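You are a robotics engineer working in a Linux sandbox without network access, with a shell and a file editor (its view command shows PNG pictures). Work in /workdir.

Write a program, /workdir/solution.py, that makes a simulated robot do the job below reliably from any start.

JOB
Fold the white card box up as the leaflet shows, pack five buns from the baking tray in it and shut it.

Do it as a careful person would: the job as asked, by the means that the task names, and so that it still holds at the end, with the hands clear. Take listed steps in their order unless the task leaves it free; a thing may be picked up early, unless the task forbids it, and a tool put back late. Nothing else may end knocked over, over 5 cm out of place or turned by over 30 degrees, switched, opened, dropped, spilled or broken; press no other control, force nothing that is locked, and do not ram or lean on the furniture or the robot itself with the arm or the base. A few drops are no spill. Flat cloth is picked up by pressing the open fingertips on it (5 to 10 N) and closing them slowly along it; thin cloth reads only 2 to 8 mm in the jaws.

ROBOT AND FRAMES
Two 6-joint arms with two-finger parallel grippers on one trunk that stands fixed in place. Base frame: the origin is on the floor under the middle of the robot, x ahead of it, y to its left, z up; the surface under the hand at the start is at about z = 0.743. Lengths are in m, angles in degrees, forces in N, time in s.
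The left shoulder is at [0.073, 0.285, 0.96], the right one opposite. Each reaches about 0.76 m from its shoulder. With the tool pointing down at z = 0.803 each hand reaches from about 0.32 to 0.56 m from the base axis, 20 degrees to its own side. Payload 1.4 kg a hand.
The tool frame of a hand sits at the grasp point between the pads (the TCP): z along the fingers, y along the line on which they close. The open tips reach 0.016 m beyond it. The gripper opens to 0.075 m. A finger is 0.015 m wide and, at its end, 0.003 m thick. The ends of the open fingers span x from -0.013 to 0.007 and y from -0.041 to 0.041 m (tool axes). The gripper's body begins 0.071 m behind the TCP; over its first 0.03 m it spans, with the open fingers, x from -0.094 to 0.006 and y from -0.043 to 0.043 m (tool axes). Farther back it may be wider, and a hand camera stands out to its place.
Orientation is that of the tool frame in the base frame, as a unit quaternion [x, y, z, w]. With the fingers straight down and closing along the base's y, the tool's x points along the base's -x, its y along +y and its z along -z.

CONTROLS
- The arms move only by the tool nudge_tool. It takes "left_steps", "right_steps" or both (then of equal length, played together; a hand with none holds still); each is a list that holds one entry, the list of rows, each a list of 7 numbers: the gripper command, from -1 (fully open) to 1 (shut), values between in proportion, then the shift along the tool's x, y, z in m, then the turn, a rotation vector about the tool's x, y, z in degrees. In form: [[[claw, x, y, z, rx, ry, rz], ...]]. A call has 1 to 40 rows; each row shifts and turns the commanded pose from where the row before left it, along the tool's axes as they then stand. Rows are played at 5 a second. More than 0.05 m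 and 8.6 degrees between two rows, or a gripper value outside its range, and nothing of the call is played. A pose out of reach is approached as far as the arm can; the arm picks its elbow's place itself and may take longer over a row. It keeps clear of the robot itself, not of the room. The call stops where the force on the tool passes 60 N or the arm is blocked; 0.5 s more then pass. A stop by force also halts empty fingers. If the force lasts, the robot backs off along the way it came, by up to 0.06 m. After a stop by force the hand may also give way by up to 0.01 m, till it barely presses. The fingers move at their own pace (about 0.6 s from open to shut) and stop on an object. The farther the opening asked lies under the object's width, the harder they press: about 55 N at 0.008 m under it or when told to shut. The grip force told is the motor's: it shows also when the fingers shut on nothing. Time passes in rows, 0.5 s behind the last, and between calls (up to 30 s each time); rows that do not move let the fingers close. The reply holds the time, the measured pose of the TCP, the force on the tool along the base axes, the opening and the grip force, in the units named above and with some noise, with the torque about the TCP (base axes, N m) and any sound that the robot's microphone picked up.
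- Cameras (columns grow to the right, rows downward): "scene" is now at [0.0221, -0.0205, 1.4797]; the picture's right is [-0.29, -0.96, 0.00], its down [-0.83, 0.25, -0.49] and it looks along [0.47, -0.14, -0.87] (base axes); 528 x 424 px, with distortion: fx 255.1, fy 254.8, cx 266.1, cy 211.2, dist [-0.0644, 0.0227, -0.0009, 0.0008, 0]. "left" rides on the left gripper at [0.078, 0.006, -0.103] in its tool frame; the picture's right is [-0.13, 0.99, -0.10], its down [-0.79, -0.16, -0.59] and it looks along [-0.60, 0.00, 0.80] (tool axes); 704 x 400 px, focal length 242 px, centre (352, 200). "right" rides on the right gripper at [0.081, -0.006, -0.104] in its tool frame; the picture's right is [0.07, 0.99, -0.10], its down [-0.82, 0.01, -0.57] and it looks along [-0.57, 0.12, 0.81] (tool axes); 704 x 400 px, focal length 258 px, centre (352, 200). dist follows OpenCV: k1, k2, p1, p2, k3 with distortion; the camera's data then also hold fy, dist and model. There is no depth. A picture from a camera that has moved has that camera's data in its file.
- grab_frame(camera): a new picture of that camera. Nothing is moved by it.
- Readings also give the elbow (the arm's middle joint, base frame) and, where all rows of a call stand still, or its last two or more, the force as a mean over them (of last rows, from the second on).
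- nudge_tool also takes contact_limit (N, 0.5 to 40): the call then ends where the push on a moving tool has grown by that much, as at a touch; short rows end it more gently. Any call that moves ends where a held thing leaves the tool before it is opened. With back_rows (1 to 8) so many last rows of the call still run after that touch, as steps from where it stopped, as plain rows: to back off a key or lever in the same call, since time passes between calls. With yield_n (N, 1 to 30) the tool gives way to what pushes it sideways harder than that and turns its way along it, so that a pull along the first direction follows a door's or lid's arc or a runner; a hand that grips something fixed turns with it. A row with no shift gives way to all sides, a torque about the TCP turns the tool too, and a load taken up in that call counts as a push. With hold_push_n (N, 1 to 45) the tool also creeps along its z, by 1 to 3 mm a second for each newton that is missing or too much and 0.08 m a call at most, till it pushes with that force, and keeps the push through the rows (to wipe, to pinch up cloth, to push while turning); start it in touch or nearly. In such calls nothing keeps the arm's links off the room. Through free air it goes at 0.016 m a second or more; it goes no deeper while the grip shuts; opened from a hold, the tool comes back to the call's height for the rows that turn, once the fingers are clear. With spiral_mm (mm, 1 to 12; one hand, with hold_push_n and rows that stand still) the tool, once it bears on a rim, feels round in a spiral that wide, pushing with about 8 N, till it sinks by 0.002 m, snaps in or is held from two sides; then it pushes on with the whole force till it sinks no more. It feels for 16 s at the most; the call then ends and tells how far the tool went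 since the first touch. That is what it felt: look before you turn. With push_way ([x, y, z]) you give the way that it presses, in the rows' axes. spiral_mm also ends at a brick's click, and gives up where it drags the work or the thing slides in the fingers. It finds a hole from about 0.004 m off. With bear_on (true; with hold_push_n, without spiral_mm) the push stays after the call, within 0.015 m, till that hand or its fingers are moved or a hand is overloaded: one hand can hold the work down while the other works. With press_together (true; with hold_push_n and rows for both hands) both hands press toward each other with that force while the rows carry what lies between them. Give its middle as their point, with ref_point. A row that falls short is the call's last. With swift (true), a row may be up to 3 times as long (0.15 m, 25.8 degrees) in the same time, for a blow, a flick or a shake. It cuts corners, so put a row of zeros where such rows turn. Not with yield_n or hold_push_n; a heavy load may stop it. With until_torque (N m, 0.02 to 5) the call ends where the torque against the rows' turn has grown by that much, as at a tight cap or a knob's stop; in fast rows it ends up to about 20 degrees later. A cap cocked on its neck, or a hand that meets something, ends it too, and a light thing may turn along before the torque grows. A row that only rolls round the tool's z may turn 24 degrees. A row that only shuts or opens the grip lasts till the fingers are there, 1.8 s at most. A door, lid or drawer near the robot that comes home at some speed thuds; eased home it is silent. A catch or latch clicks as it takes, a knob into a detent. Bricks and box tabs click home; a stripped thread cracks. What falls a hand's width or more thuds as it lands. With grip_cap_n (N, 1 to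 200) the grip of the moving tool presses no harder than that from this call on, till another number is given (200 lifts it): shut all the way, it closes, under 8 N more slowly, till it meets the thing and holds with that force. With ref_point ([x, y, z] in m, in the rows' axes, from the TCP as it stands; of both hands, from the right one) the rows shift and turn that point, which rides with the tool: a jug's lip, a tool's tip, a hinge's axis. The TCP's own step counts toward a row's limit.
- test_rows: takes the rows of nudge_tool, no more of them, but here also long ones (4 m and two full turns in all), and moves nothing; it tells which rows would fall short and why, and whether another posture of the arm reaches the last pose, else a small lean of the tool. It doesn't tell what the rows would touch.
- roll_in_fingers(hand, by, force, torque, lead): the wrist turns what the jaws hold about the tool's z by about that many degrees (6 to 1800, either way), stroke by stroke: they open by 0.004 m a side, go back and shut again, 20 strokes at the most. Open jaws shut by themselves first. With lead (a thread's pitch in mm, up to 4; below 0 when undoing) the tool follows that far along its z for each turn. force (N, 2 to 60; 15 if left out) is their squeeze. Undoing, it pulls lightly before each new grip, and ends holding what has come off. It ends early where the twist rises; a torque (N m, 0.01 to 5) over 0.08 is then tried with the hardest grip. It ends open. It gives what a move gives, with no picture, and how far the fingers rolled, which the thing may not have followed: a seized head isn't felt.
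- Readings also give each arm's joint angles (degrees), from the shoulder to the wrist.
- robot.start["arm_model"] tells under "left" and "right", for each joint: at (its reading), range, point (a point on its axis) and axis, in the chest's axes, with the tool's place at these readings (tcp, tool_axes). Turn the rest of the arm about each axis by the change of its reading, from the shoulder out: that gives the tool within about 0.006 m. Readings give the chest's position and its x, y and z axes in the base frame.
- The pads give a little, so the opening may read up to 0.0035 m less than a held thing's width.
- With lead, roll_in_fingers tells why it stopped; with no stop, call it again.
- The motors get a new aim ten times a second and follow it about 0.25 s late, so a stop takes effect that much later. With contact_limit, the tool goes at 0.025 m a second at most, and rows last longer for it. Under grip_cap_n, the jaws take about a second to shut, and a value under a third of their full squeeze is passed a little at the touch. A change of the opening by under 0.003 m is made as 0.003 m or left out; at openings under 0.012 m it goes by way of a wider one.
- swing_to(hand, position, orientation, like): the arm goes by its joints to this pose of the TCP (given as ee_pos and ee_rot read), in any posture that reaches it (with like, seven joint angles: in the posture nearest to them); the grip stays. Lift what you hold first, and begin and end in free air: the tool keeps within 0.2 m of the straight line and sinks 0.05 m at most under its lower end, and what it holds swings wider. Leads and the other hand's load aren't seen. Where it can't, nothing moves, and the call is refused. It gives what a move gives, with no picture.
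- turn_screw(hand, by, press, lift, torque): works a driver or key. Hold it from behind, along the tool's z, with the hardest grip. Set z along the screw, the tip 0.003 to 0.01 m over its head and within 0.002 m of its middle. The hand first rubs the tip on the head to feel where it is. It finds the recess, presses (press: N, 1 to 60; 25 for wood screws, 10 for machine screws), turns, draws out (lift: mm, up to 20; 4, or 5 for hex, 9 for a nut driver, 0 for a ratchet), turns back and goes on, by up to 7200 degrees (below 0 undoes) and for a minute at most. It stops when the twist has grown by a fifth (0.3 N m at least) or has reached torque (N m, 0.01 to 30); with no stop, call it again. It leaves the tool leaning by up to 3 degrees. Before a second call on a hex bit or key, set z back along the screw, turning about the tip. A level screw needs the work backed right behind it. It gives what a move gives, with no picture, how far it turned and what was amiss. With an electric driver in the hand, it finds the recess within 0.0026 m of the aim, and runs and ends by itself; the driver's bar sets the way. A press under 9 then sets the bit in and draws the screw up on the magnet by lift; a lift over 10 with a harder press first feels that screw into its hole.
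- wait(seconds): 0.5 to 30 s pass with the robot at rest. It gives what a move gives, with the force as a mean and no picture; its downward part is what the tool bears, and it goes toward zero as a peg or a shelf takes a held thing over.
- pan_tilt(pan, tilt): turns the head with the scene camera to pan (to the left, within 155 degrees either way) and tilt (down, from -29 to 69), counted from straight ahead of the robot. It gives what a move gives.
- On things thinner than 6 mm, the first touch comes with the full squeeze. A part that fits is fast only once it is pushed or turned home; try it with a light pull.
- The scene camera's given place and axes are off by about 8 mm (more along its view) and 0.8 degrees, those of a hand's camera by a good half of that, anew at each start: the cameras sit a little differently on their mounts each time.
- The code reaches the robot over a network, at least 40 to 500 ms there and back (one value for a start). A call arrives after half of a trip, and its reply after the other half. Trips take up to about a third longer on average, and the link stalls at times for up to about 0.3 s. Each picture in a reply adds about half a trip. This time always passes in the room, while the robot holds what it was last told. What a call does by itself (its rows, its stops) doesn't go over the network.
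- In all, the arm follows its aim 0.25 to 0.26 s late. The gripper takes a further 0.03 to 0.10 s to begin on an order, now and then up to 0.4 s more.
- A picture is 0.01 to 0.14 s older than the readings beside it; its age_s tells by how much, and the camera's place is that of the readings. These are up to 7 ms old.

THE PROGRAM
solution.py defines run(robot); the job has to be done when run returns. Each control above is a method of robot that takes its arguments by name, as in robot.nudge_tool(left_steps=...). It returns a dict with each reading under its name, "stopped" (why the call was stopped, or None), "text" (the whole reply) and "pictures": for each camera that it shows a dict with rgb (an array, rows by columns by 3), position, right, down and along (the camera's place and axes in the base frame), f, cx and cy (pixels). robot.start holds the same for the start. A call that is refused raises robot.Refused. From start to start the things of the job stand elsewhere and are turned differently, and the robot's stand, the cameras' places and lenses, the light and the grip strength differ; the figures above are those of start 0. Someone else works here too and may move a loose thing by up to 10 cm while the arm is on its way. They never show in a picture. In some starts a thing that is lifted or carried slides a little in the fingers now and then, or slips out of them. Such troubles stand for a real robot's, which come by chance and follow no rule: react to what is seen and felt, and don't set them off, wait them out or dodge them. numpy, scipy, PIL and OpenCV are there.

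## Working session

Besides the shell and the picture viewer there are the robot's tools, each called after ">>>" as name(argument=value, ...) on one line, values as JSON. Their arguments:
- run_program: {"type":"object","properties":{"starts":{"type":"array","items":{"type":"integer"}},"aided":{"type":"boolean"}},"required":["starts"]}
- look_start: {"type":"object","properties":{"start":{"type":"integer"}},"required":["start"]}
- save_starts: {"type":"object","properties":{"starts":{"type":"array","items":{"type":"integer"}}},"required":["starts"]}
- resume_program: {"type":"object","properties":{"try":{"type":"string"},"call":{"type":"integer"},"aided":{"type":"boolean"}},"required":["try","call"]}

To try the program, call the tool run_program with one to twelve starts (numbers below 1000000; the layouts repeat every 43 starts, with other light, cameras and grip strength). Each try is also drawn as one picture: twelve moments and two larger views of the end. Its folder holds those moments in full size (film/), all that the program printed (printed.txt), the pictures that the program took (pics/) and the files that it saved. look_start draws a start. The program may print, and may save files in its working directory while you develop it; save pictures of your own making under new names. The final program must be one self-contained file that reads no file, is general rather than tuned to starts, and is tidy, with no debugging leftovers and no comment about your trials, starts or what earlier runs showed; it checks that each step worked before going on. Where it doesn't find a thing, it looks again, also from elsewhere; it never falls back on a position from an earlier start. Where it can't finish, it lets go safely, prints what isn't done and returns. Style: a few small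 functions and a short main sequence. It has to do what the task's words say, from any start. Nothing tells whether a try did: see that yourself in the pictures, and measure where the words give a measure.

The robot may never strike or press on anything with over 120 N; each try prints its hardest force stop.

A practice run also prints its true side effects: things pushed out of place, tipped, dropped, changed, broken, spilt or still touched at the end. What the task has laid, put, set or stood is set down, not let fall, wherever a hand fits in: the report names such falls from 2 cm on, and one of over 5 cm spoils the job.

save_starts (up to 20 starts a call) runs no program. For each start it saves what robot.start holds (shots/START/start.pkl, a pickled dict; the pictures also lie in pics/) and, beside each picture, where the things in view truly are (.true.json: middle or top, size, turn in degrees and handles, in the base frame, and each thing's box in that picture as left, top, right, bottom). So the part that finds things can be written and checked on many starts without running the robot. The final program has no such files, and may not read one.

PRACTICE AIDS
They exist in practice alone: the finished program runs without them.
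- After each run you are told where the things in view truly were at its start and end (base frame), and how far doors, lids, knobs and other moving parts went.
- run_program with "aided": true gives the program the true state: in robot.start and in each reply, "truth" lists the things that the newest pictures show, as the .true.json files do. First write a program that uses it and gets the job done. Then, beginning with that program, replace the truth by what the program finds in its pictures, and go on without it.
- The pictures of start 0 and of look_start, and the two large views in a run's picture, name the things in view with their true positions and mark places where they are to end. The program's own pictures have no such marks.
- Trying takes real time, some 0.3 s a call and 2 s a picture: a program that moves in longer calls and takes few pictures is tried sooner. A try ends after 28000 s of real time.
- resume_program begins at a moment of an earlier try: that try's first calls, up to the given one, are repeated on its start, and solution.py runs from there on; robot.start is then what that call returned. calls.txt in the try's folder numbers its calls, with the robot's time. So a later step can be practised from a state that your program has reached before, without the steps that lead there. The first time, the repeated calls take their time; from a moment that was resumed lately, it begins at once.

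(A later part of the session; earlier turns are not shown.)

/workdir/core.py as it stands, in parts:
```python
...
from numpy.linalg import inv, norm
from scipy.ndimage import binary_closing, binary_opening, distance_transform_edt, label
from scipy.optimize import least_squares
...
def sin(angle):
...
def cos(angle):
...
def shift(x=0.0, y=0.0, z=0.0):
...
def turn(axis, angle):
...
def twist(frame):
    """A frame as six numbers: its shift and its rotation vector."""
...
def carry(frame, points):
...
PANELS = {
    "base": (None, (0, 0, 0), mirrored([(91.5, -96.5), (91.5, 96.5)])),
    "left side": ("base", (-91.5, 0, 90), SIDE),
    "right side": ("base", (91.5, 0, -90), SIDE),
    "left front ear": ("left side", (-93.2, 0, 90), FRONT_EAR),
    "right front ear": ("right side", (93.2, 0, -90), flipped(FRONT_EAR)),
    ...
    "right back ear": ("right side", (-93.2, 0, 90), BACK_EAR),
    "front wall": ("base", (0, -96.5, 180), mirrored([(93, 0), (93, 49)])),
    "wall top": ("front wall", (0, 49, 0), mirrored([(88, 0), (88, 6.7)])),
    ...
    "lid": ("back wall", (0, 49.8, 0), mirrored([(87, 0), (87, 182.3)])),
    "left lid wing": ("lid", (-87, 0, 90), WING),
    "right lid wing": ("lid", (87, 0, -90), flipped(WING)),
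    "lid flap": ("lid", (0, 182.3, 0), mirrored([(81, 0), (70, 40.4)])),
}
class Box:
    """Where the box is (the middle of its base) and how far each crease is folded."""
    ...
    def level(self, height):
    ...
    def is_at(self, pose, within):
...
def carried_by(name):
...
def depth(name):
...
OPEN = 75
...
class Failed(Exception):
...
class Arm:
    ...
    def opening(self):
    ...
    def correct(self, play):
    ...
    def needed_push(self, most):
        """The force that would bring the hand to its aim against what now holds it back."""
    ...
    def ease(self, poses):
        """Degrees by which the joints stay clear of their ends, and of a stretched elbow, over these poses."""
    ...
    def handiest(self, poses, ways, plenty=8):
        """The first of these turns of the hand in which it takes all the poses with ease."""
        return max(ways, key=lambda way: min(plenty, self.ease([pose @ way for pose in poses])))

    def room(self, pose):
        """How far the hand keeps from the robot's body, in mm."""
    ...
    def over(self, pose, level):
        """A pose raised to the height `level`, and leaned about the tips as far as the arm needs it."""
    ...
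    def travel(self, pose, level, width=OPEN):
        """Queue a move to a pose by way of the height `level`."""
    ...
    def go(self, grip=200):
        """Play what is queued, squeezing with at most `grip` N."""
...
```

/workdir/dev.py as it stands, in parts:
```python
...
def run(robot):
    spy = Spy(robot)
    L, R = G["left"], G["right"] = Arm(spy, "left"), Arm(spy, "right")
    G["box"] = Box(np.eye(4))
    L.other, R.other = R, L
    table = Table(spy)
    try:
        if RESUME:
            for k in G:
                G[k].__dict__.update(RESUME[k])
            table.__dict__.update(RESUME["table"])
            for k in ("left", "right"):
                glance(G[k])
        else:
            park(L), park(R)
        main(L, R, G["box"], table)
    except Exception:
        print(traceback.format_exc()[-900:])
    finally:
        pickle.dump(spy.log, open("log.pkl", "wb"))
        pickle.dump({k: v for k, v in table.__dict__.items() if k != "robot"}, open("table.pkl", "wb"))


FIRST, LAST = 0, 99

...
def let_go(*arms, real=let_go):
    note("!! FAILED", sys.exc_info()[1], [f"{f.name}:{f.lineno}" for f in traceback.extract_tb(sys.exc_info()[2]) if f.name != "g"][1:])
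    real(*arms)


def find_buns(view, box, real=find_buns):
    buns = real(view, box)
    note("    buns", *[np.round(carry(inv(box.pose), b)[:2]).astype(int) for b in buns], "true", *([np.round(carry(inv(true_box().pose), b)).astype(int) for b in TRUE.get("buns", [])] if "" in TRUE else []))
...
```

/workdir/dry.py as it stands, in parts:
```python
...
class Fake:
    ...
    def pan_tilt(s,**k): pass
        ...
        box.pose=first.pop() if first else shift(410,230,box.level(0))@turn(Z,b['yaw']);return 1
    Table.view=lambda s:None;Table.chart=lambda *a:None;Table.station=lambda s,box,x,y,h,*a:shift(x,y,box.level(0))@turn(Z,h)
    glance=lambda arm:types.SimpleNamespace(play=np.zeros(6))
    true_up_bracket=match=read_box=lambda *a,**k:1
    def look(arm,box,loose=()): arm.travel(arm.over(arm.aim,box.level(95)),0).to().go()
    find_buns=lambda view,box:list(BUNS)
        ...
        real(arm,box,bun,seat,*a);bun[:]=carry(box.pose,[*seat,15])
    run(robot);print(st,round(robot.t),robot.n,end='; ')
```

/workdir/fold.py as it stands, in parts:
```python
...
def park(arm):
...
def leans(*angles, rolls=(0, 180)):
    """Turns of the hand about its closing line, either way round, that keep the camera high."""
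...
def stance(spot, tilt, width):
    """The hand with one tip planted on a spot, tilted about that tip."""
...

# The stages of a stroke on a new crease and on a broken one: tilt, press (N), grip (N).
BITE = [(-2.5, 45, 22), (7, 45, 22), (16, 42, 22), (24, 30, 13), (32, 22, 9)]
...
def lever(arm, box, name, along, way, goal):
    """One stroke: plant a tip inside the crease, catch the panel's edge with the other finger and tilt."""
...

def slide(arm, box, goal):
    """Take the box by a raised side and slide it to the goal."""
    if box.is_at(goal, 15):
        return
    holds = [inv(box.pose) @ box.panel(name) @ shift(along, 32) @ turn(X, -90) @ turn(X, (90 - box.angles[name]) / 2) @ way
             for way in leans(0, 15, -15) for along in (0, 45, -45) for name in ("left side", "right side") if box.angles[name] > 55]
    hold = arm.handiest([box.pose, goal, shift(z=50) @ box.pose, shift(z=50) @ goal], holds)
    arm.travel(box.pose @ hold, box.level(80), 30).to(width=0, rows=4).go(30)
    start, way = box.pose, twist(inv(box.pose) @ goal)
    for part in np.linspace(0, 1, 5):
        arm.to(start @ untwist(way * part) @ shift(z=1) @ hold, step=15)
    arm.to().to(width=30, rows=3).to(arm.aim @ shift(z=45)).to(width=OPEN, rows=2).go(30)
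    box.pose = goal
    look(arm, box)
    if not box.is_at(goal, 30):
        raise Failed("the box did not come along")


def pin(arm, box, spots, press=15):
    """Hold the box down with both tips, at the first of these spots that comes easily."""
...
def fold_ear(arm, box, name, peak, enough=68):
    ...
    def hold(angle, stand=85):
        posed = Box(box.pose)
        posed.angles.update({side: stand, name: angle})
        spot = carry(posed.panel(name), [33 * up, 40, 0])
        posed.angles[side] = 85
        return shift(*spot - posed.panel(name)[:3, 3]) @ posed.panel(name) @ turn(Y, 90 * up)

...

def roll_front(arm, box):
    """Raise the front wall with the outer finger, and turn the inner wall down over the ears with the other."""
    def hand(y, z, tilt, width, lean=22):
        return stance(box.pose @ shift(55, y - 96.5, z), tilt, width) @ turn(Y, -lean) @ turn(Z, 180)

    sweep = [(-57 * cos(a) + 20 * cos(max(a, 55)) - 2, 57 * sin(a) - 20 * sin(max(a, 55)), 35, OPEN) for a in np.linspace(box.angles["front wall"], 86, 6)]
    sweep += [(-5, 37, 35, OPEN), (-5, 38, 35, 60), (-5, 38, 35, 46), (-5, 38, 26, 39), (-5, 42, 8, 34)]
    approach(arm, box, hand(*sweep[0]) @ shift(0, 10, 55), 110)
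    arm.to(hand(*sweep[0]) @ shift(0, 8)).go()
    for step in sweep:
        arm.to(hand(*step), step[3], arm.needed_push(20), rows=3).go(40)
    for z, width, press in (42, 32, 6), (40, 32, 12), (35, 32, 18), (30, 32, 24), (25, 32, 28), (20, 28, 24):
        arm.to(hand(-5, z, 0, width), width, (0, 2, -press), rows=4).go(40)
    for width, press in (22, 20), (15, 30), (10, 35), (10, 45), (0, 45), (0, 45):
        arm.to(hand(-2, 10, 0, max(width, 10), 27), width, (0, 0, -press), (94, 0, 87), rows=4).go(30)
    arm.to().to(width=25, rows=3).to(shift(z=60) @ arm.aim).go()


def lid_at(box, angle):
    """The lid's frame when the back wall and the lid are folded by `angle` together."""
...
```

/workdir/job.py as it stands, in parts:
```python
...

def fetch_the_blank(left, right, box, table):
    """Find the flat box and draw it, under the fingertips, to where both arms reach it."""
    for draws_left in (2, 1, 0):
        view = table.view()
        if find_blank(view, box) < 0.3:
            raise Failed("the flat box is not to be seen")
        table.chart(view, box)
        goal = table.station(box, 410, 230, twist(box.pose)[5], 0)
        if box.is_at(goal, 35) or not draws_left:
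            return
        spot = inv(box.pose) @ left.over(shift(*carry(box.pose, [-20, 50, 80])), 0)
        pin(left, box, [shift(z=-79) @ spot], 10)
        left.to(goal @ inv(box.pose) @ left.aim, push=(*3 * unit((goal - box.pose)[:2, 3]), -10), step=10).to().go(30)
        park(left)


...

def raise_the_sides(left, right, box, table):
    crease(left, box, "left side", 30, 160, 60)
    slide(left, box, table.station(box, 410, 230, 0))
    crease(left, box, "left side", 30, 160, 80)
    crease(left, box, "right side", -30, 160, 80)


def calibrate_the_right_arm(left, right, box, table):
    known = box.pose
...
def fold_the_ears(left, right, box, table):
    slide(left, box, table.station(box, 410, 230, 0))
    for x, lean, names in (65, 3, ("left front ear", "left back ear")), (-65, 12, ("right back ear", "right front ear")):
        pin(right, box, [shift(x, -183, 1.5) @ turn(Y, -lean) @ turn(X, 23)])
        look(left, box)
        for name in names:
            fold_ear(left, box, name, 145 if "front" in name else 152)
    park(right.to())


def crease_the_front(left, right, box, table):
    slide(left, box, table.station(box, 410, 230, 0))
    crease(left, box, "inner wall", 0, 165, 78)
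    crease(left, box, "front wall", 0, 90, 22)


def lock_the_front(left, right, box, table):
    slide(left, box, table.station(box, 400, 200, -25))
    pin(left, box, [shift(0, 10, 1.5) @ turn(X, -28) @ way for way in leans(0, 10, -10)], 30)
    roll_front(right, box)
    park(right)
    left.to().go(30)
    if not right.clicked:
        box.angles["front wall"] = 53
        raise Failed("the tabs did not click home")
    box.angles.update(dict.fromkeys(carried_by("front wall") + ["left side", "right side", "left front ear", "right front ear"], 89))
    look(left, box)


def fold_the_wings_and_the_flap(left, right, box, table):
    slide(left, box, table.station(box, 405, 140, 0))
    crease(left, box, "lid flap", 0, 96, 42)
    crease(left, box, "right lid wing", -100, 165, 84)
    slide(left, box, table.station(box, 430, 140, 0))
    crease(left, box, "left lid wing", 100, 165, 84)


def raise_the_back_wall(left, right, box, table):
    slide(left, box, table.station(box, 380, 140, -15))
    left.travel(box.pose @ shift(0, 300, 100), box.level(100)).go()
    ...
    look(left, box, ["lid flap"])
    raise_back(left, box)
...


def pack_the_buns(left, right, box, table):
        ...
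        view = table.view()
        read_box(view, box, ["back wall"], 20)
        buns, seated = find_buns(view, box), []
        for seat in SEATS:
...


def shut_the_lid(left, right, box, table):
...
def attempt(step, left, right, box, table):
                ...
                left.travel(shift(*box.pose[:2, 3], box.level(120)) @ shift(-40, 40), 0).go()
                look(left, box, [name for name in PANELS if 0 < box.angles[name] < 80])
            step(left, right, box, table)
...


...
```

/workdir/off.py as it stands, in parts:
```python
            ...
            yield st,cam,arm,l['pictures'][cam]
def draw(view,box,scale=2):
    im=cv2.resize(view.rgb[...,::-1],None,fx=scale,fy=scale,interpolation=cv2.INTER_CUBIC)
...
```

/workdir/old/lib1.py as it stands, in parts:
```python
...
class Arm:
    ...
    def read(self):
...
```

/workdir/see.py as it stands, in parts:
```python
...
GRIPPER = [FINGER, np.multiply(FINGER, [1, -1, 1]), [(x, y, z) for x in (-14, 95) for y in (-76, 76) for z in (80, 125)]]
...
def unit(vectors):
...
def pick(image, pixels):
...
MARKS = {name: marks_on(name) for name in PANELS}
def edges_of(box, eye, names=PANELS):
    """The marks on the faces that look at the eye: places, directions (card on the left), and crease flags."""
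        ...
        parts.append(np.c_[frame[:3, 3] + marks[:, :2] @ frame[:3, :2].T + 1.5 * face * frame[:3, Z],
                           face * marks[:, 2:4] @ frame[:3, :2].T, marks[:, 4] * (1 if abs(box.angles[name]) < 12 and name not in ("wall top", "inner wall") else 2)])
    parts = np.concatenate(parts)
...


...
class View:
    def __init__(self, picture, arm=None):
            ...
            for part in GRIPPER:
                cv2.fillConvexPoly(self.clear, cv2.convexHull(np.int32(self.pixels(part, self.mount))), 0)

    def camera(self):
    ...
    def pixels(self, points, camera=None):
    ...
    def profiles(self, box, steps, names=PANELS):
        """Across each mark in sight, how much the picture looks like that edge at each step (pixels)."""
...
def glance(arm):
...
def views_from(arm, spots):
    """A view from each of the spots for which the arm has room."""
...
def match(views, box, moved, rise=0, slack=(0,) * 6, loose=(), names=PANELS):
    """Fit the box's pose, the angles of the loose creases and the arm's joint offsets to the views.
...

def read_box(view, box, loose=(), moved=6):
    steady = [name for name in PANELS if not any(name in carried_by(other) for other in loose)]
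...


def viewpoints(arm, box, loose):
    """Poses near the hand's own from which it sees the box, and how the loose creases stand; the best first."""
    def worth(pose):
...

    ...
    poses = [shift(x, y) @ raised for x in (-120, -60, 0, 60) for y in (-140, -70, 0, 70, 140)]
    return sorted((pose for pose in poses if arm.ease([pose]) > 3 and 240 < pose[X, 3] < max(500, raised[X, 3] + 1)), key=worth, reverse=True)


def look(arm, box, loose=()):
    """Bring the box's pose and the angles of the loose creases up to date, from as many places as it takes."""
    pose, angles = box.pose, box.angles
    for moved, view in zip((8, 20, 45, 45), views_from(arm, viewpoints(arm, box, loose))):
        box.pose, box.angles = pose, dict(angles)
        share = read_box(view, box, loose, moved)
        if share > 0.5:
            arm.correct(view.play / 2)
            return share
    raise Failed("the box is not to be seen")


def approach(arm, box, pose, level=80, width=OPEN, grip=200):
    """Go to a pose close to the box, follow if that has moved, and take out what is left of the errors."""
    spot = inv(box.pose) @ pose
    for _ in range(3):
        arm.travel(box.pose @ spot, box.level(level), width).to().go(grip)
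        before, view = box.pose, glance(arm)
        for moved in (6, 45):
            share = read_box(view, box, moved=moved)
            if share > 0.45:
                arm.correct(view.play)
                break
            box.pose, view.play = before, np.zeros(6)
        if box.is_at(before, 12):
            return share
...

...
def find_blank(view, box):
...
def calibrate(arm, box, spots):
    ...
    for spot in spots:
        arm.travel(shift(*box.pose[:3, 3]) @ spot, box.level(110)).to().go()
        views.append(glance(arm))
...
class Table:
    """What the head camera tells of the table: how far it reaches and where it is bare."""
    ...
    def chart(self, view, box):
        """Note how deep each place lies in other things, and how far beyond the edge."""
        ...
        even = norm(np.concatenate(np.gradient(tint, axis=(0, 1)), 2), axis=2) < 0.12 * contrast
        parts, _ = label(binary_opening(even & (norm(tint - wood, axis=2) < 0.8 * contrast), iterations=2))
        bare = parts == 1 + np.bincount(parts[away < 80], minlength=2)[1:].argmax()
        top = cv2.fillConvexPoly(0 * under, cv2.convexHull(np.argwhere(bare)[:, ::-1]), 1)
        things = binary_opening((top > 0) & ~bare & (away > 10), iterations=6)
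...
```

View /workdir/v/a.png

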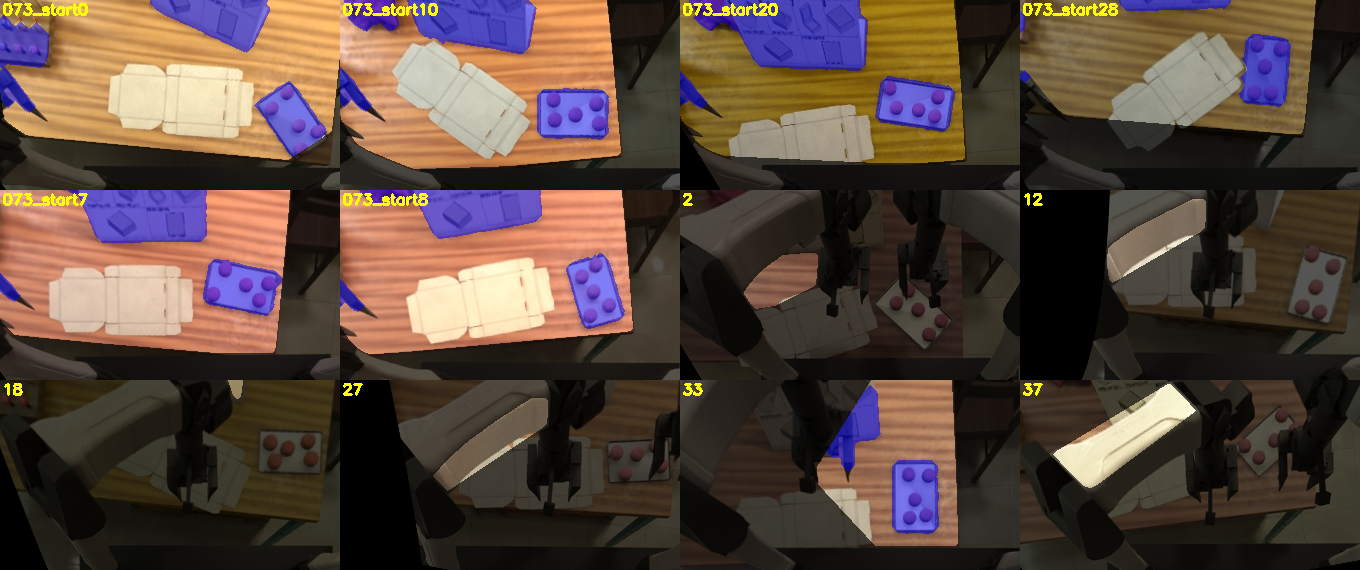

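```bash
cd /workdir && cat > ed.py <<'EOF'
import re
def sub(f,a,b):
    s=open(f).read(); assert s.count(a)==1,(f,s.count(a),a); open(f,'w').write(s.replace(a,b))
def put(f,name,text):
    """replace the def (top level or method) called name"""
    s=open(f).read()
    m=re.search(r'^( *)def '+name+r'\(.*\n(?:\1 +.*\n|\n(?=\n*\1 +\S))*',s,re.M); assert m,name
    open(f,'w').write(s[:m.start()]+text.lstrip('\n')+s[m.end():])
EOF
python3 - <<'EOF'
from ed import *
sub('core.py','''        return max(ways, key=lambda way: min(plenty, self.ease([pose @ way for pose in poses])))''',
'''        return max(ways, key=lambda way: min(plenty, self.ease([pose @ way for pose in poses]), *(4 + self.room(pose @ way) / 4 for pose in poses)))''')
sub('see.py','''        parts, _ = label(binary_opening(even & (norm(tint - wood, axis=2) < 0.8 * contrast), iterations=2))
        bare = parts == 1 + np.bincount(parts[away < 80], minlength=2)[1:].argmax()
''','''        unlike = norm(tint - wood, axis=2) / contrast
        parts, _ = label(binary_opening(even & (unlike < 0.8), iterations=2))
        bare = np.isin(parts, 1 + np.flatnonzero(np.bincount(parts[(away < 40) & (unlike < 0.3)])[1:] > 150))
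''')
sub('core.py','binary_closing, ','')
put('see.py','station','''
    def station(self, box, x, y, heading, footing=55, swing=12):
        """The pose nearest to this one in which the box is clear of other things, and on the table for `footing` mm to each side."""
        whole = carry(inv(box.pose), edges_of(box, box.pose[:3, 3])[0])
        low, feet = whole[whole[:, Z] < 45], [(x, y, 0) for x in (-footing, footing) for y in (-100, 100, 240)]

        def pose(off):
            return shift(x + off[0], y + off[1], box.level(0)) @ turn(Z, heading + off[2])

        def cost(off):
            on = lambda chart, points: pick(chart, (carry(inv(self.drift) @ pose(off), points) - self.origin)[None, :, 1::-1] / 4)
            return norm(np.divide(off, (20, 40, 6))) ** 2 + on(self.within, low).max() + on(self.beyond, feet).max()

        return pose(min(itertools.product(range(-60, 91, 10), range(-80, 81, 10), range(-swing, swing + 1, 3)), key=cost))
''')
put('see.py','support','''
def support(views, box, name, angle, expected):
    """How well the views, and what is expected, bear out that a crease stands at this angle."""
    box.angles[name], total = angle, -min(2, ((angle - expected) / 20) ** 2)
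    cut = np.concatenate([MARKS[part][:, 4] for part in carried_by(name)]) == 0
    for view in views:
        _, _, in_sight, likeness = view.profiles(box, np.linspace(-2.5, 2.5, 11), carried_by(name))
        total += (np.minimum(likeness.max(1), 0.2) - 0.06)[in_sight & cut].sum()
    return total
''')
put('see.py','read_box','''
def locate(view, box, loose=()):
    """Find the box in a view by its steady panels, near where it was or else farther off."""
    before, steady = box.pose, [name for name in PANELS if not any(name in carried_by(other) for other in loose)]
    for moved in (6, 20, 45):
        view.share = match([view], box, moved, names=steady)
        if view.share > 0.5:
            return True
        box.pose, view.play = before, np.zeros(6)
    return False


def read_angles(views, box, loose):
    for name in loose:
        expected = box.angles[name]
        box.angles[name] = max(range(-2, 102, 2), key=lambda angle: support(views, box, name, angle, expected))
    return match(views, box, 2, loose=loose)
''')
sub('see.py','''    return sorted((pose for pose in poses if arm.ease([pose]) > 3 and 240 < pose[X, 3] < max(500, raised[X, 3] + 1)), key=worth, reverse=True)
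''','''    poses = sorted((pose for pose in poses if arm.ease([pose]) > 3 and 240 < pose[X, 3] < max(500, raised[X, 3] + 1)), key=worth)
    while poses:
        yield poses[-1]
        poses = [pose for pose in poses if abs(pose - poses[-1])[:2, 3].min() > 1]
''')
sub('see.py','the best first."""','the best first, and well apart."""')
put('see.py','look','''
def look(arm, box, loose=()):
    """Bring the box's pose up to date and, from two places, the angles of the loose creases."""
    views = []
    for view in views_from(arm, viewpoints(arm, box, loose)):
        if locate(view, box, loose):
            views.append(view)
        if len(views) > bool(loose):
            share = read_angles(views, box, loose)
            arm.correct(view.play / 2)
            return share
    raise Failed("the box is not to be seen")
''')
put('see.py','approach','''
def approach(arm, box, pose, level=80, width=OPEN, grip=200):
    """Go to a pose close to the box, follow if that has moved, and take out what is left of the errors."""
    spot = inv(box.pose) @ pose
    for _ in range(3):
        arm.travel(box.pose @ spot, box.level(level), width).to().go(grip)
        before = box.pose
        if locate(glance(arm), box):
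            arm.correct(arm.view.play)
        if box.is_at(before, 12):
            return arm.view.share
    raise Failed("the box does not stay in its place")
''')
sub('see.py','arm.travel(shift(*box.pose[:3, 3]) @ spot, box.level(110))','arm.travel(arm.over(shift(*box.pose[:3, 3]) @ spot, 0), box.level(110))')
sub('see.py','''                cv2.fillConvexPoly(self.clear, cv2.convexHull(np.int32(self.pixels(part, self.mount))), 0)
''','''                self.hide(self.pixels(part, self.mount))
            other = carry(arm.other.pose(), np.concatenate([[(0, 0, 0), (45, -40, 220), (45, 40, 220)], GRIPPER[2]]))
            if carry(inv(self.camera()), other)[:, Z].min() > -40:
                self.hide(self.pixels(other))

    def hide(self, pixels):
        cv2.fillConvexPoly(self.clear, cv2.convexHull(np.int32(pixels)), 0)
''')
s=open('fold.py').read()
a=s.index('# The stages');b=s.index('def slide')
open('fold.py','w').write(s[:a]+'''def lever(arm, box, name, along, way, goal, dip):
    """One stroke: plant a tip inside the crease, catch the panel's edge with the other finger and tilt.
    Returns about how far the panel went."""
    start, flat = box.angles[name], box.angles[name] < 8
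    length = depth(name) + 2 * (name == "front wall") * depth("wall top")
    inside = min((67 if flat else 64) - length * cos(max(0, start - 5)), 32 if name == "inner wall" else depth(name) - 3)
    shut = 40 if start < 20 else max(2 + inside * sin(goal) / sin(goal - 32), inside * cos(32) + depth(name) * cos(goal - 32))
    stages = [(-dip, 52, 11), (0, 52, 17), (8, 52, 17), (16, 52, 15), (24, 52, 10)] if flat else [(0, shut, 8), (14, shut, 8), (24, shut, 8)]

    def hand(tilt, width):
        return stance(box.crease(name) @ shift(along, -inside, 1.5), tilt, width) @ way

    def move(tilt, width, claw, press=44 if flat else 38, inward=0.17, rows=3):
        push = box.crease(name)[:3, :3] @ [0, -inward * press, -press]
        return arm.to(hand(tilt, width), claw, push, (0, -way[Y, Y] * width / 2, 0), rows=rows)

    tilt = stages[0][0]
    approach(arm, box, shift(z=25) @ hand(tilt, OPEN))
    arm.to(shift(z=10) @ hand(tilt, OPEN)).to(hand(tilt, OPEN), step=4)
    move(tilt, OPEN, OPEN, inward=0).go()
    for tilt, claw, grip in stages + [(32, shut, 8)] * 2:
        move(tilt, min(67, arm.opening()), claw).go(grip)
    width = arm.opening()
    move(tilt, width, shut, rows=8)
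    for part in (0.25, 0.5, 0.75, 1):
        opened = width + (OPEN - width) * min(1, 1.5 * part)
        move(tilt * (1 - 0.8 * part), opened, opened, 22, 0, 1)
    arm.to().to(shift(z=15) @ arm.aim).to().go(grip)
    return 42 if flat else 32 + math.degrees(math.acos(np.clip((width - inside * cos(32)) / length, -0.35, 1)))


def crease(arm, box, name, along, goal, enough):
    """Lever a panel up toward `goal` degrees, stroke by stroke, till it springs back no further than `enough`."""
    dips, station = itertools.cycle((4.5, 6.5, 3)), box.pose
    for stroke in range(10):
        if box.angles[name] > enough - 2 * max(0, stroke - 3):
            return
        if not box.is_at(station, 35):
            raise Failed("the box has strayed")
        spot = box.crease(name) @ shift(along, -25, 1.5)
        poses = [stance(spot, -5, OPEN), stance(spot, 0, OPEN) @ shift(z=80), stance(spot, 32, OPEN), stance(spot, 32, 20)]
        way = arm.handiest(poses, [way @ turn(Y, -5) @ shift(-15) for way in leans(0, 10, -10, 20, -20)], 4)
        box.angles[name] = 0.57 * lever(arm, box, name, along, way, goal, next(dips))
        look(arm, box, [name])
    raise Failed(f"the {name} would not fold")


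'''+s[b:])
put('fold.py','roll_front','''
def roll_front(arm, box):
    """Raise the front wall with the outer finger, turn the inner wall down over the ears with the other,
    and press its tabs home with the body of the hand."""
    def hand(y, z, tilt, width, lean=22):
        return stance(box.pose @ shift(55, y - 96.5, z), tilt, width) @ turn(Y, -lean) @ turn(Z, 180)

    sweep = [(-57 * cos(a) + 20 * cos(max(a, 55)) - 2, 57 * sin(a) - 20 * sin(max(a, 55)), max(35, a - 40), OPEN) for a in np.linspace(box.angles["front wall"] - 3, 86, 6)]
    sweep += [(3, 37, 46, OPEN), (3, 37, 46, OPEN), (-3, 38, 46, 58), (-4, 38, 42, 45), (-5, 38, 26, 39), (-5, 42, 8, 34)]
    approach(arm, box, hand(*sweep[0]) @ shift(0, 10, 55), 110)
    arm.to(hand(*sweep[0]) @ shift(0, 8)).go()
    for step in sweep:
        arm.to(hand(*step), step[3], arm.needed_push(20), rows=3).go(40)
    for z, width, press in (42, 32, 6), (40, 32, 12), (35, 32, 18), (30, 32, 24), (25, 32, 28), (20, 28, 24):
        arm.to(hand(-5, z, 0, width), width, (0, 2, -press), rows=4).go(40)
    for width, press, grip in (22, 20, 30), (15, 30, 30), (0, 42, 8), (0, 47, 5), (0, 47, 12), (0, 47, 4):
        arm.to(hand(-2, 10, 0, max(width, 10), 27), width, (0, 0, -press), (94, 0, 87), rows=5).go(grip)
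    arm.to().to(width=25, rows=3).to(shift(z=60) @ arm.aim).go(8)
''')
put('job.py','fetch_the_blank','''
def fetch_the_blank(left, right, box, table):
    for draws_left in (3, 2, 1, 0):
        view = table.view()
        if find_blank(view, box) < 0.3:
            raise Failed("the flat box is not to be seen")
        table.chart(view, box)
        goal = table.station(box, 410, 230, twist(box.pose)[5], swing=0)
        if box.is_at(goal, 25) or not draws_left:
            return
        draw(left, box, goal)
        park(left)
''')
sub('fold.py','def slide(','''def draw(arm, box, goal):
    """Feel down for the flat box and draw it to the goal under the fingertips."""
    arm.travel(shift(z=-65) @ arm.over(shift(*carry(box.pose, [0, 50, 80])), 0), box.level(80), 0).go(30)
    for _ in range(4):
        arm.to(shift(z=arm.pose()[Z, 3] - arm.aim[Z, 3] - 5) @ arm.aim, push=(0, 0, -10), step=4).go(30)
    way = (goal - box.pose)[:2, 3]
    arm.to(arm.over(shift(*way) @ arm.aim, 0), push=(*5 * unit(way), -12), step=10).to(shift(z=20) @ arm.aim).go(30)


def slide(''')
put('job.py','raise_the_sides','''
def raise_the_sides(left, right, box, table):
    sides = [("left side", 30), ("right side", -30)]
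    crease(left, box, *sides[int(box.pose[X, 3] < 365)], 160, 60)
    slide(left, box, table.station(box, 410, 230, 0))
    for side in sides:
        crease(left, box, *side, 160, 78)
''')
sub('job.py','''[shift(x, -183, 1.5) @ turn(Y, -lean) @ turn(X, 23)])''','''[shift(x, -183, 1.5) @ turn(Y, -lean - more) @ turn(X, 23 + more) for more in (0, 4, 8, 12)], 20)''')
sub('job.py','"inner wall", 0, 165, 78)','"inner wall", 0, 165, 74)')
put('job.py','lock_the_front','''
def lock_the_front(left, right, box, table):
    if box.angles["front wall"] < 80:
        slide(left, box, table.station(box, 400, 200, -25, 40))
        pin(left, box, [shift(0, 10, 1.5) @ turn(X, -28) @ way for way in leans(0, 10, -10)], 30)
        roll_front(right, box)
        park(right)
        box.angles.update(LOCKED if right.clicked else {"front wall": 52, "wall top": 43, "inner wall": 70})
        look(left.to(), box, ["front wall"])
    if box.angles["front wall"] < 80:
        raise Failed("the tabs did not click home")
    box.angles.update(LOCKED)
''')
sub('job.py','def fetch_the_blank','''LOCKED = dict.fromkeys(carried_by("front wall") + ["left side", "right side", "left front ear", "right front ear"], 89)


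def fetch_the_blank''')
sub('job.py','station(box, 405, 140, 0)','station(box, 405, 140, 0, 25)')
sub('job.py','station(box, 430, 140, 0)','station(box, 430, 140, 0, 70)')
sub('job.py','station(box, 380, 140, -15)','station(box, 380, 140, -15, 95)')
sub('job.py','''        read_box(view, box, ["back wall"], 20)
''','''        locate(view, box, ["back wall"])
''')
sub('job.py','look(left, box, [name for name in PANELS if 0 < box.angles[name] < 80])','look(left, box, [name for name in PANELS if 8 < box.angles[name] < 70 and name != "wall top"])')
sub('dev.py','''    real(*arms)
''','''    real(*arms)
    TROUBLES.append(1)
    if len(TROUBLES) > 2 or arms[0].reply["t"] > 1700:
        raise SystemError("enough")
''')
sub('dev.py','FIRST, LAST = 0, 99','FIRST, LAST, TROUBLES = 0, 99, []')
sub('dev.py','''    except Exception:
        print(traceback.format_exc()[-900:])
    finally:
''','''    except SystemError:
        pass
    except Exception:
        print(traceback.format_exc()[-600:])
    finally:
        spy.grab_frame(camera="scene")
        robot.pan_tilt(pan=150, tilt=-25)
''')
sub('dry.py','true_up_bracket=match=read_box=','true_up_bracket=match=locate=')
sub('dry.py','lambda s,box,x,y,h,*a:','lambda s,box,x,y,h,*a,**k:')
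sub('dry.py','play=np.zeros(6))','play=np.zeros(6),share=1)')
sub('off.py','def draw(','def overlay(')
s=open('ov.py').read();open('ov.py','w').write(s.replace('draw(','overlay('))
EOF
python3 dry.py 7 18 20; cat > maps.py <<'EOF'
import sys;args=sys.argv[1:];sys.argv[1:]=['7']
exec(open('dry.py').read().replace("run(robot);print(st,round(robot.t),robot.n,end='; ')","pass"))
S=robot.start
UP={'left side':82,'right side':82};EARS=dict(UP,**{k:85 for k in PANELS if 'ear' in k});LK=dict(EARS,**LOCKED);W=dict(LK,**{'lid flap':50,'left lid wing':88,'right lid wing':88})
def c1(l,r,b,t): crease(l,b,"lid flap",0,96,42);crease(l,b,"right lid wing",-100,165,60)
def c2(l,r,b,t): crease(l,b,"left lid wing",100,165,60)
def A(l,r,b,t):
    for s in (("left side",30),("right side",-30)): crease(l,b,*s,160,60)
    calibrate_the_right_arm(l,r,b,t);fold_the_ears(l,r,b,t);crease_the_front(l,r,b,t)
def D(l,r,b,t): raise_the_back_wall(l,r,b,t);shut_the_lid(l,r,b,t)
J={'A':(A,{},(410,230,0)),'B':(lock_the_front,dict(EARS,**{'inner wall':85,'front wall':26}),(400,200,-25)),'C1':(c1,LK,(405,140,0)),'C2':(c2,LK,(430,140,0)),'D':(D,W,(380,140,-15))}
real_to=Arm.to;low=[]
def to(self,*a,**k):
    r=real_to(self,*a,**k);low.append((min(self.ease([self.aim]),self.room(self.queue[-1][0])/3+3 if abs(self.aim[1,3])<450 else 9),self.side[0]));return r
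Arm.to=to
for key in args:
    f,ang,(x0,y0,h0)=J[key];print(key,'x',[x0+d for d in (-40,0,40,80)],'each h',[h0+d for d in (-9,0,9)])
    for dy in (-40,0,25,50):
        o=[]
        for dx in (-40,0,40,80):
            for dh in (-9,0,9):
                robot=Fake(S);l,r=Arm(robot,'left'),Arm(robot,'right');l.other,r.other=r,l;park(l);park(r)
                b=Box(shift(x0+dx,y0+dy,742)@turn(Z,h0+dh));b.angles.update(ang);P=b.pose;low.clear()
                try: f(l,r,b,types.SimpleNamespace(station=lambda *a:P));o.append('%3.0f%s'%min(low))
                except Failed as e: o.append('  X'+str(e)[4])
            o.append(' |')
        print(y0+dy,*o)
EOF
time python3 maps.py A B C1 C2 D
```

```text
A x [370, 410, 450, 490] each h [-9, 0, 9]Traceback (most recent call last):
  File "/workdir/dry.py", line 35, in <module>
    run(robot);print(st,round(robot.t),robot.n,end='; ')
    ~~~^^^^^^^
  File "<string>", line 1111, in run
  File "<string>", line 1096, in attempt
  File "<string>", line 976, in raise_the_sides
  File "<string>", line 734, in crease
  File "<string>", line 709, in lever
  File "<string>", line 583, in approach
AttributeError: 'Arm' object has no attribute 'view'
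Traceback (most recent call last):
  File "/workdir/maps.py", line 24, in <module>
    try: f(l,r,b,types.SimpleNamespace(station=lambda *a:P));o.append('%3.0f%s'%min(low))
         ~^^^^^^^^^^^^^^^^^^^^^^^^^^^^^^^^^^^^^^^^^^^^^^^^^^
  File "/workdir/maps.py", line 8, in A
    for s in (("left side",30),("right side",-30)): crease(l,b,*s,160,60)
                                                    ~~~~~~^^^^^^^^^^^^^^^
  File "<string>", line 734, in crease
  File "<string>", line 709, in lever
  File "<string>", line 583, in approach
AttributeError: 'Arm' object has no attribute 'view'

real	0m0.362s
user	0m0.525s
sys	0m0.040s
```

```bash
cd /workdir && sed -i 's/^    glance=lambda arm:types.SimpleNamespace(play=np.zeros(6),share=1)/    Arm.view=types.SimpleNamespace(play=np.zeros(6),share=1);glance=lambda arm:arm.view/; s/    def look(arm,box,loose=()): arm.travel(arm.over(arm.aim,box.level(95)),0).to().go()/    def look(arm,box,loose=()):\n        arm.travel(arm.over(arm.aim,box.level(95)),0).to().go()\n        for n in loose: box.angles[n]+=8*(box.angles[n]>70)/' dry.py && python3 dry.py 7 18 20; time python3 maps.py A B C1 C2 D
```

```text
7 884 376; 18 906 383; 20 901 383; A x [370, 410, 450, 490] each h [-9, 0, 9]
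190 -10r  -4l   Xl  |   3r   1l   Xl  |   Xl   Xl   Xl  |   Xl   Xl   Xl  |
230  -9r  -3l  -4l  |   3l   4l   2l  |   Xl   Xl   Xr  |   Xl   Xl   Xl  |
255  -9r  -3l  -3l  |   3r   3l   4l  |   Xl   Xl   Xr  |   Xl   Xl   Xl  |
280  -9r  -2l  -3l  |   4r   3l   3l  |   Xl   Xr   Xr  |   Xl   Xl   Xl  |
B x [360, 400, 440, 480] each h [-34, -25, -16]
160   8r   9l   9l  |   9l   9l   8r  |   7l   9l   4r  |   Xr   3r   1r  |
200   6r   9l   9l  |   0r   7r   9l  |   Xr   Xr   3r  |   Xr   Xr   Xr  |
225   Xr   4r   9r  |   Xr   Xr   2r  |   Xr   Xr   Xr  |   Xr   Xr   Xr  |
250   Xr   Xr  -2r  |   Xr   Xr   Xr  |   Xr   Xr   Xr  |   Xr   Xr   Xr  |
C1 x [365, 405, 445, 485] each h [-9, 0, 9]
100   9l   9l   3l  |   6l   9l   9l  |  -2l   4l   9l  |   Xl   Xl   7l  |
140   8l   9l   6l  |   5l   9l   9l  |   0l   6l   9l  |   Xl   Xl   5l  |
165   4l   9l   7l  |   3l   9l   9l  |   1l   5l   9l  |   Xl   Xl   4l  |
190   9l   7l   9l  |   7l   9l   9l  |   0l   6l   9l  |   Xl   Xl   3l  |
C2 x [390, 430, 470, 510] each h [-9, 0, 9]
100   5l   4l  -3l  |   5l   5l   3l  |   4l   6l   5l  |   Xl  -3l   6l  |
140   4l   3l  -3l  |   6l   4l   4l  |   7l   6l   6l  |   Xl  -1l   4l  |
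165   5l   4l  -2l  |   7l   5l   3l  |   8l   5l   4l  |   Xl  -1l   4l  |
190   3l   4l  -2l  |   7l   3l   4l  |   9l   3l   4l  |   Xl  -0l   3l  |
D x [340, 380, 420, 460] each h [-24, -15, -6]
100  -4r   4r   9l  |   Xl   8l   9l  |   Xl   8l   9l  |   Xl   Xl   6l  |
140  -4r   4r   9l  |   Xl   6l   9l  |   Xl   Xl   8l  |   Xl   Xl   3l  |
165   Xl   4r   9l  |   Xl   1l   8l  |   Xl   Xl   8l  |   Xl   Xl   1r  |
190   Xl   3l   6l  |   Xl   Xl   9l  |   Xl   Xl   5l  |   Xl   Xl   Xl  |
real	0m58.669s
user	0m58.807s
sys	0m0.056s
```

```bash
cd /workdir && python3 - <<'EOF'
from ed import *
sub('maps.py',"real_to=","""J.update(LS=(lambda l,r,b,t:crease(l,b,"left side",30,160,60),{},(410,230,0)),RS=(lambda l,r,b,t:crease(l,b,"right side",-30,160,60),{},(410,230,0)),EA=(lambda *a:(calibrate_the_right_arm(*a),fold_the_ears(*a)),UP,(410,230,0)),FR=(crease_the_front,EARS,(410,230,0)))
DX=(-20,0,20,40)
real_to=""")
s=open('maps.py').read().replace("(-40,0,40,80)","DX").replace("(-40,0,25,50)","(-30,0,40)").replace("except Failed as e: o.append('  X'+str(e)[4])","except Failed as e: o.append([f.name for f in __import__('traceback').extract_tb(e.__traceback__) if f.name not in ('to','fail','travel')][-1][:3]+str(e)[4])")
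open('maps.py','w').write(s)
EOF
python3 maps.py LS RS EA FR
```

```text
LS x [390, 410, 430, 450] each h [-9, 0, 9]
200   4l   2l   4l  |   4l   4l   3l  |   3l   3l   4l  |   6l   6l   4l  |
230   5l   2l   2l  |   3l   4l   4l  |   4l   3l   5l  |   3l   6l   5l  |
270   3l   3l   2l  |   4l   3l   3l  |   5l   4l   5l  |   4l   3l   5l  |
RS x [390, 410, 430, 450] each h [-9, 0, 9]
200   9l   9l   9l  |   8l   9l   9l  |   5l   7l   6l  | appl   1l   2l  |
230   9l   9l   9l  |   9l   9l   9l  |   7l   4l   7l  |  -3l   0l   3l  |
270   9l   9l   9l  |   9l   9l   9l  |   4l   5l   7l  |   2l   1l   4l  |
EA x [390, 410, 430, 450] each h [-9, 0, 9]
200  -3r   3r foll  |   3r   3l foll  | folr foll foll  | foll foll foll  |
230  -3r   3r foll  |   3r   6l   2l  |   3r  -1l folr  | foll foll pinr  |
270  -3r   3r   3r  |   3r   5r   4r  |   4r   4r pinr  | foll foll pinr  |
FR x [390, 410, 430, 450] each h [-9, 0, 9]
200   9l   9l   9l  |   9l   9l   9l  |   9l   9l   7l  |   9l   9l   4l  |
230   9l   9l   9l  |   9l   9l   9l  |   9l   9l   9l  |   9l   9l   6l  |
270   9l   9l   9l  |   9l   9l   9l  |   9l   9l   9l  |   9l   9l   9l  |
```

```bash
cd /workdir && python3 - <<'EOF'
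from ed import *
put('see.py','station','''
    def station(self, box, x, y, heading, swing, footing, reach=700):
        """The pose nearest to this one, turned by `swing` at most, in which the box is clear of other things,
        on the table for `footing` mm to each side, and within `reach` of the right shoulder."""
        whole = carry(inv(box.pose), edges_of(box, box.pose[:3, 3])[0])
        low, feet = whole[whole[:, Z] < 45], [(x, y, 0) for x in (-footing, footing) for y in (-100, 200)]

        def pose(off):
            return shift(x + off[0], y + off[1], box.level(0)) @ turn(Z, heading + off[2])

        def cost(off):
            on = lambda chart, points: pick(chart, (carry(inv(self.drift) @ pose(off), points) - self.origin)[None, :, 1::-1] / 4).max()
            return norm(np.divide(off, (30, 40, 6))) ** 2 + on(self.within, low) + on(self.beyond, feet) + max(0, norm(pose(off)[:2, 3] - (60, -300)) - reach)

        return pose(min(itertools.product(range(-60, 91, 6), range(-80, 81, 8), range(-swing, swing + 1, 3)), key=cost))
''')
s=open('job.py').read()
s=s.replace('twist(box.pose)[5], swing=0)','twist(box.pose)[5], 0, 82)').replace('table.station(box, 410, 230, 0)','table.station(box, 410, 230, -1, 3, 64)')
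s=s.replace('400, 200, -25, 40)','390, 195, -20, 6, 76, 610)').replace('405, 140, 0, 25)','405, 140, 2, 3, 25)').replace('430, 140, 0, 70)','430, 140, 0, 6, 70)').replace('380, 140, -15, 95)','390, 130, -8, 3, 97, 590)')
s=s.replace('(-65, 12, (','(-58, 12, (')
open('job.py','w').write(s)
put('job.py','raise_the_sides','''
def raise_the_sides(left, right, box, table):
    sides = [("left side", 30, 82), ("right side", -30, 64)]
    crease(left, box, *sides[int(box.pose[X, 3] < 365)][:2], 160, 60)
    for name, along, footing in sides:
        slide(left, box, table.station(box, 410, 230, -1, 3, footing))
        crease(left, box, name, along, 160, 77)
''')
sub('fold.py','''        posed.angles[side] = 85
''','''        posed.angles[side] = np.interp(angle, (10, 50), (90 if "right" in side else 85, 85))
''')
EOF
python3 maps.py EA; cat > t20.py <<'EOF'
exec(open('off.py').read())
import glob
UP={'left side':82,'right side':82};EARS=dict(UP,**{k:85 for k in PANELS if 'ear' in k});LK=dict(EARS,**LOCKED);W=dict(LK,**{'lid flap':50,'left lid wing':88,'right lid wing':88})
for f in sorted(glob.glob('v/park_*.pkl')):
    p,pose=pickle.load(open(f,'rb'));box=Box(pose);T=Table(types.SimpleNamespace(pan_tilt=lambda **k:0));T.chart(View(p),box);o=[];t=time.time()
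    for ang,st in ({},(410,230,twist(pose)[5],0,82)),(UP,(410,230,-1,3,82)),(UP,(410,230,-1,3,64)),(dict(EARS,**{'inner wall':85,'front wall':26}),(390,195,-20,6,76,610)),(LK,(405,140,2,3,25)),(LK,(430,140,0,6,70)),(W,(390,130,-8,3,97,590)):
        box.angles.update(ang);o.append(np.round(twist(T.station(box,*st))[[0,1,5]]).astype(int))
    print(f[16:-4],*o,round(time.time()-t,1))
EOF
python3 t20.py; python3 mk.py
```

```text
EA x [390, 410, 430, 450] each h [-9, 0, 9]
200  -1r   4l foll  |   3r   3l foll  | folr folr foll  | folr foll foll  |
230  -1r   4r   3l  |   3r   6l foll  |   4l  -1l folr  | folr folr pinr  |
270  -1r   3r   3r  |   4r   5r   4r  |   4r   4r pinr  | folr folr pinr  |
0 [410 230  -4] [410 230  -1] [410 230  -1] [390 195 -20] [405 140   2] [430 140   0] [390 130  -8] 0.7
10 [398 278 -35] [410 270  -1] [410 270  -1] [366 227 -17] [405 164   2] [430 164   0] [390 170  -5] 0.7
20 [398 278   9] [410 270  -1] [410 270  -1] [348 235 -20] [405 172   2] [430 172   0] [390 170  -8] 0.7
28 [500 182  36] [446 222  -4] [428 222  -4] [450 155 -17] [405 140   2] [442 140   0] [450 122  -5] 0.7
7 [410 246   0] [410 246  -1] [410 246  -1] [390 211 -20] [405 140   2] [430 140   0] [390 146  -8] 0.7
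8 [410 230  11] [410 230  -1] [410 230  -1] [390 195 -20] [405 140   2] [430 140   0] [390 130  -8] 0.7
```

```bash
cd /workdir && ls && wc -l core.py see.py fold.py buns.py job.py dev.py solution.py && df -h . | tail -1
```

```text
brief.sh
buns.py
cal2.pkl
charts.py
core.py
crop.py
dev.py
dry.py
ed.py
edges.pkl
fold.py
j.py
job.py
lay.py
lib0.py
maps.py
mk.py
mont.py
off.py
old
ov.py
pics
runs
see.py
shots
show.py
solution.py
start0
stats.py
strokes.py
t15.py
t16.py
t17.py
t18.py
t19.py
t20.py
top.py
v
vis0.py
vis1.py
   278 core.py
   393 see.py
   198 fold.py
    76 buns.py
   169 job.py
   164 dev.py
  1278 solution.py
  2556 total
/dev/vda        252G  3.8G   78G   5% /
```

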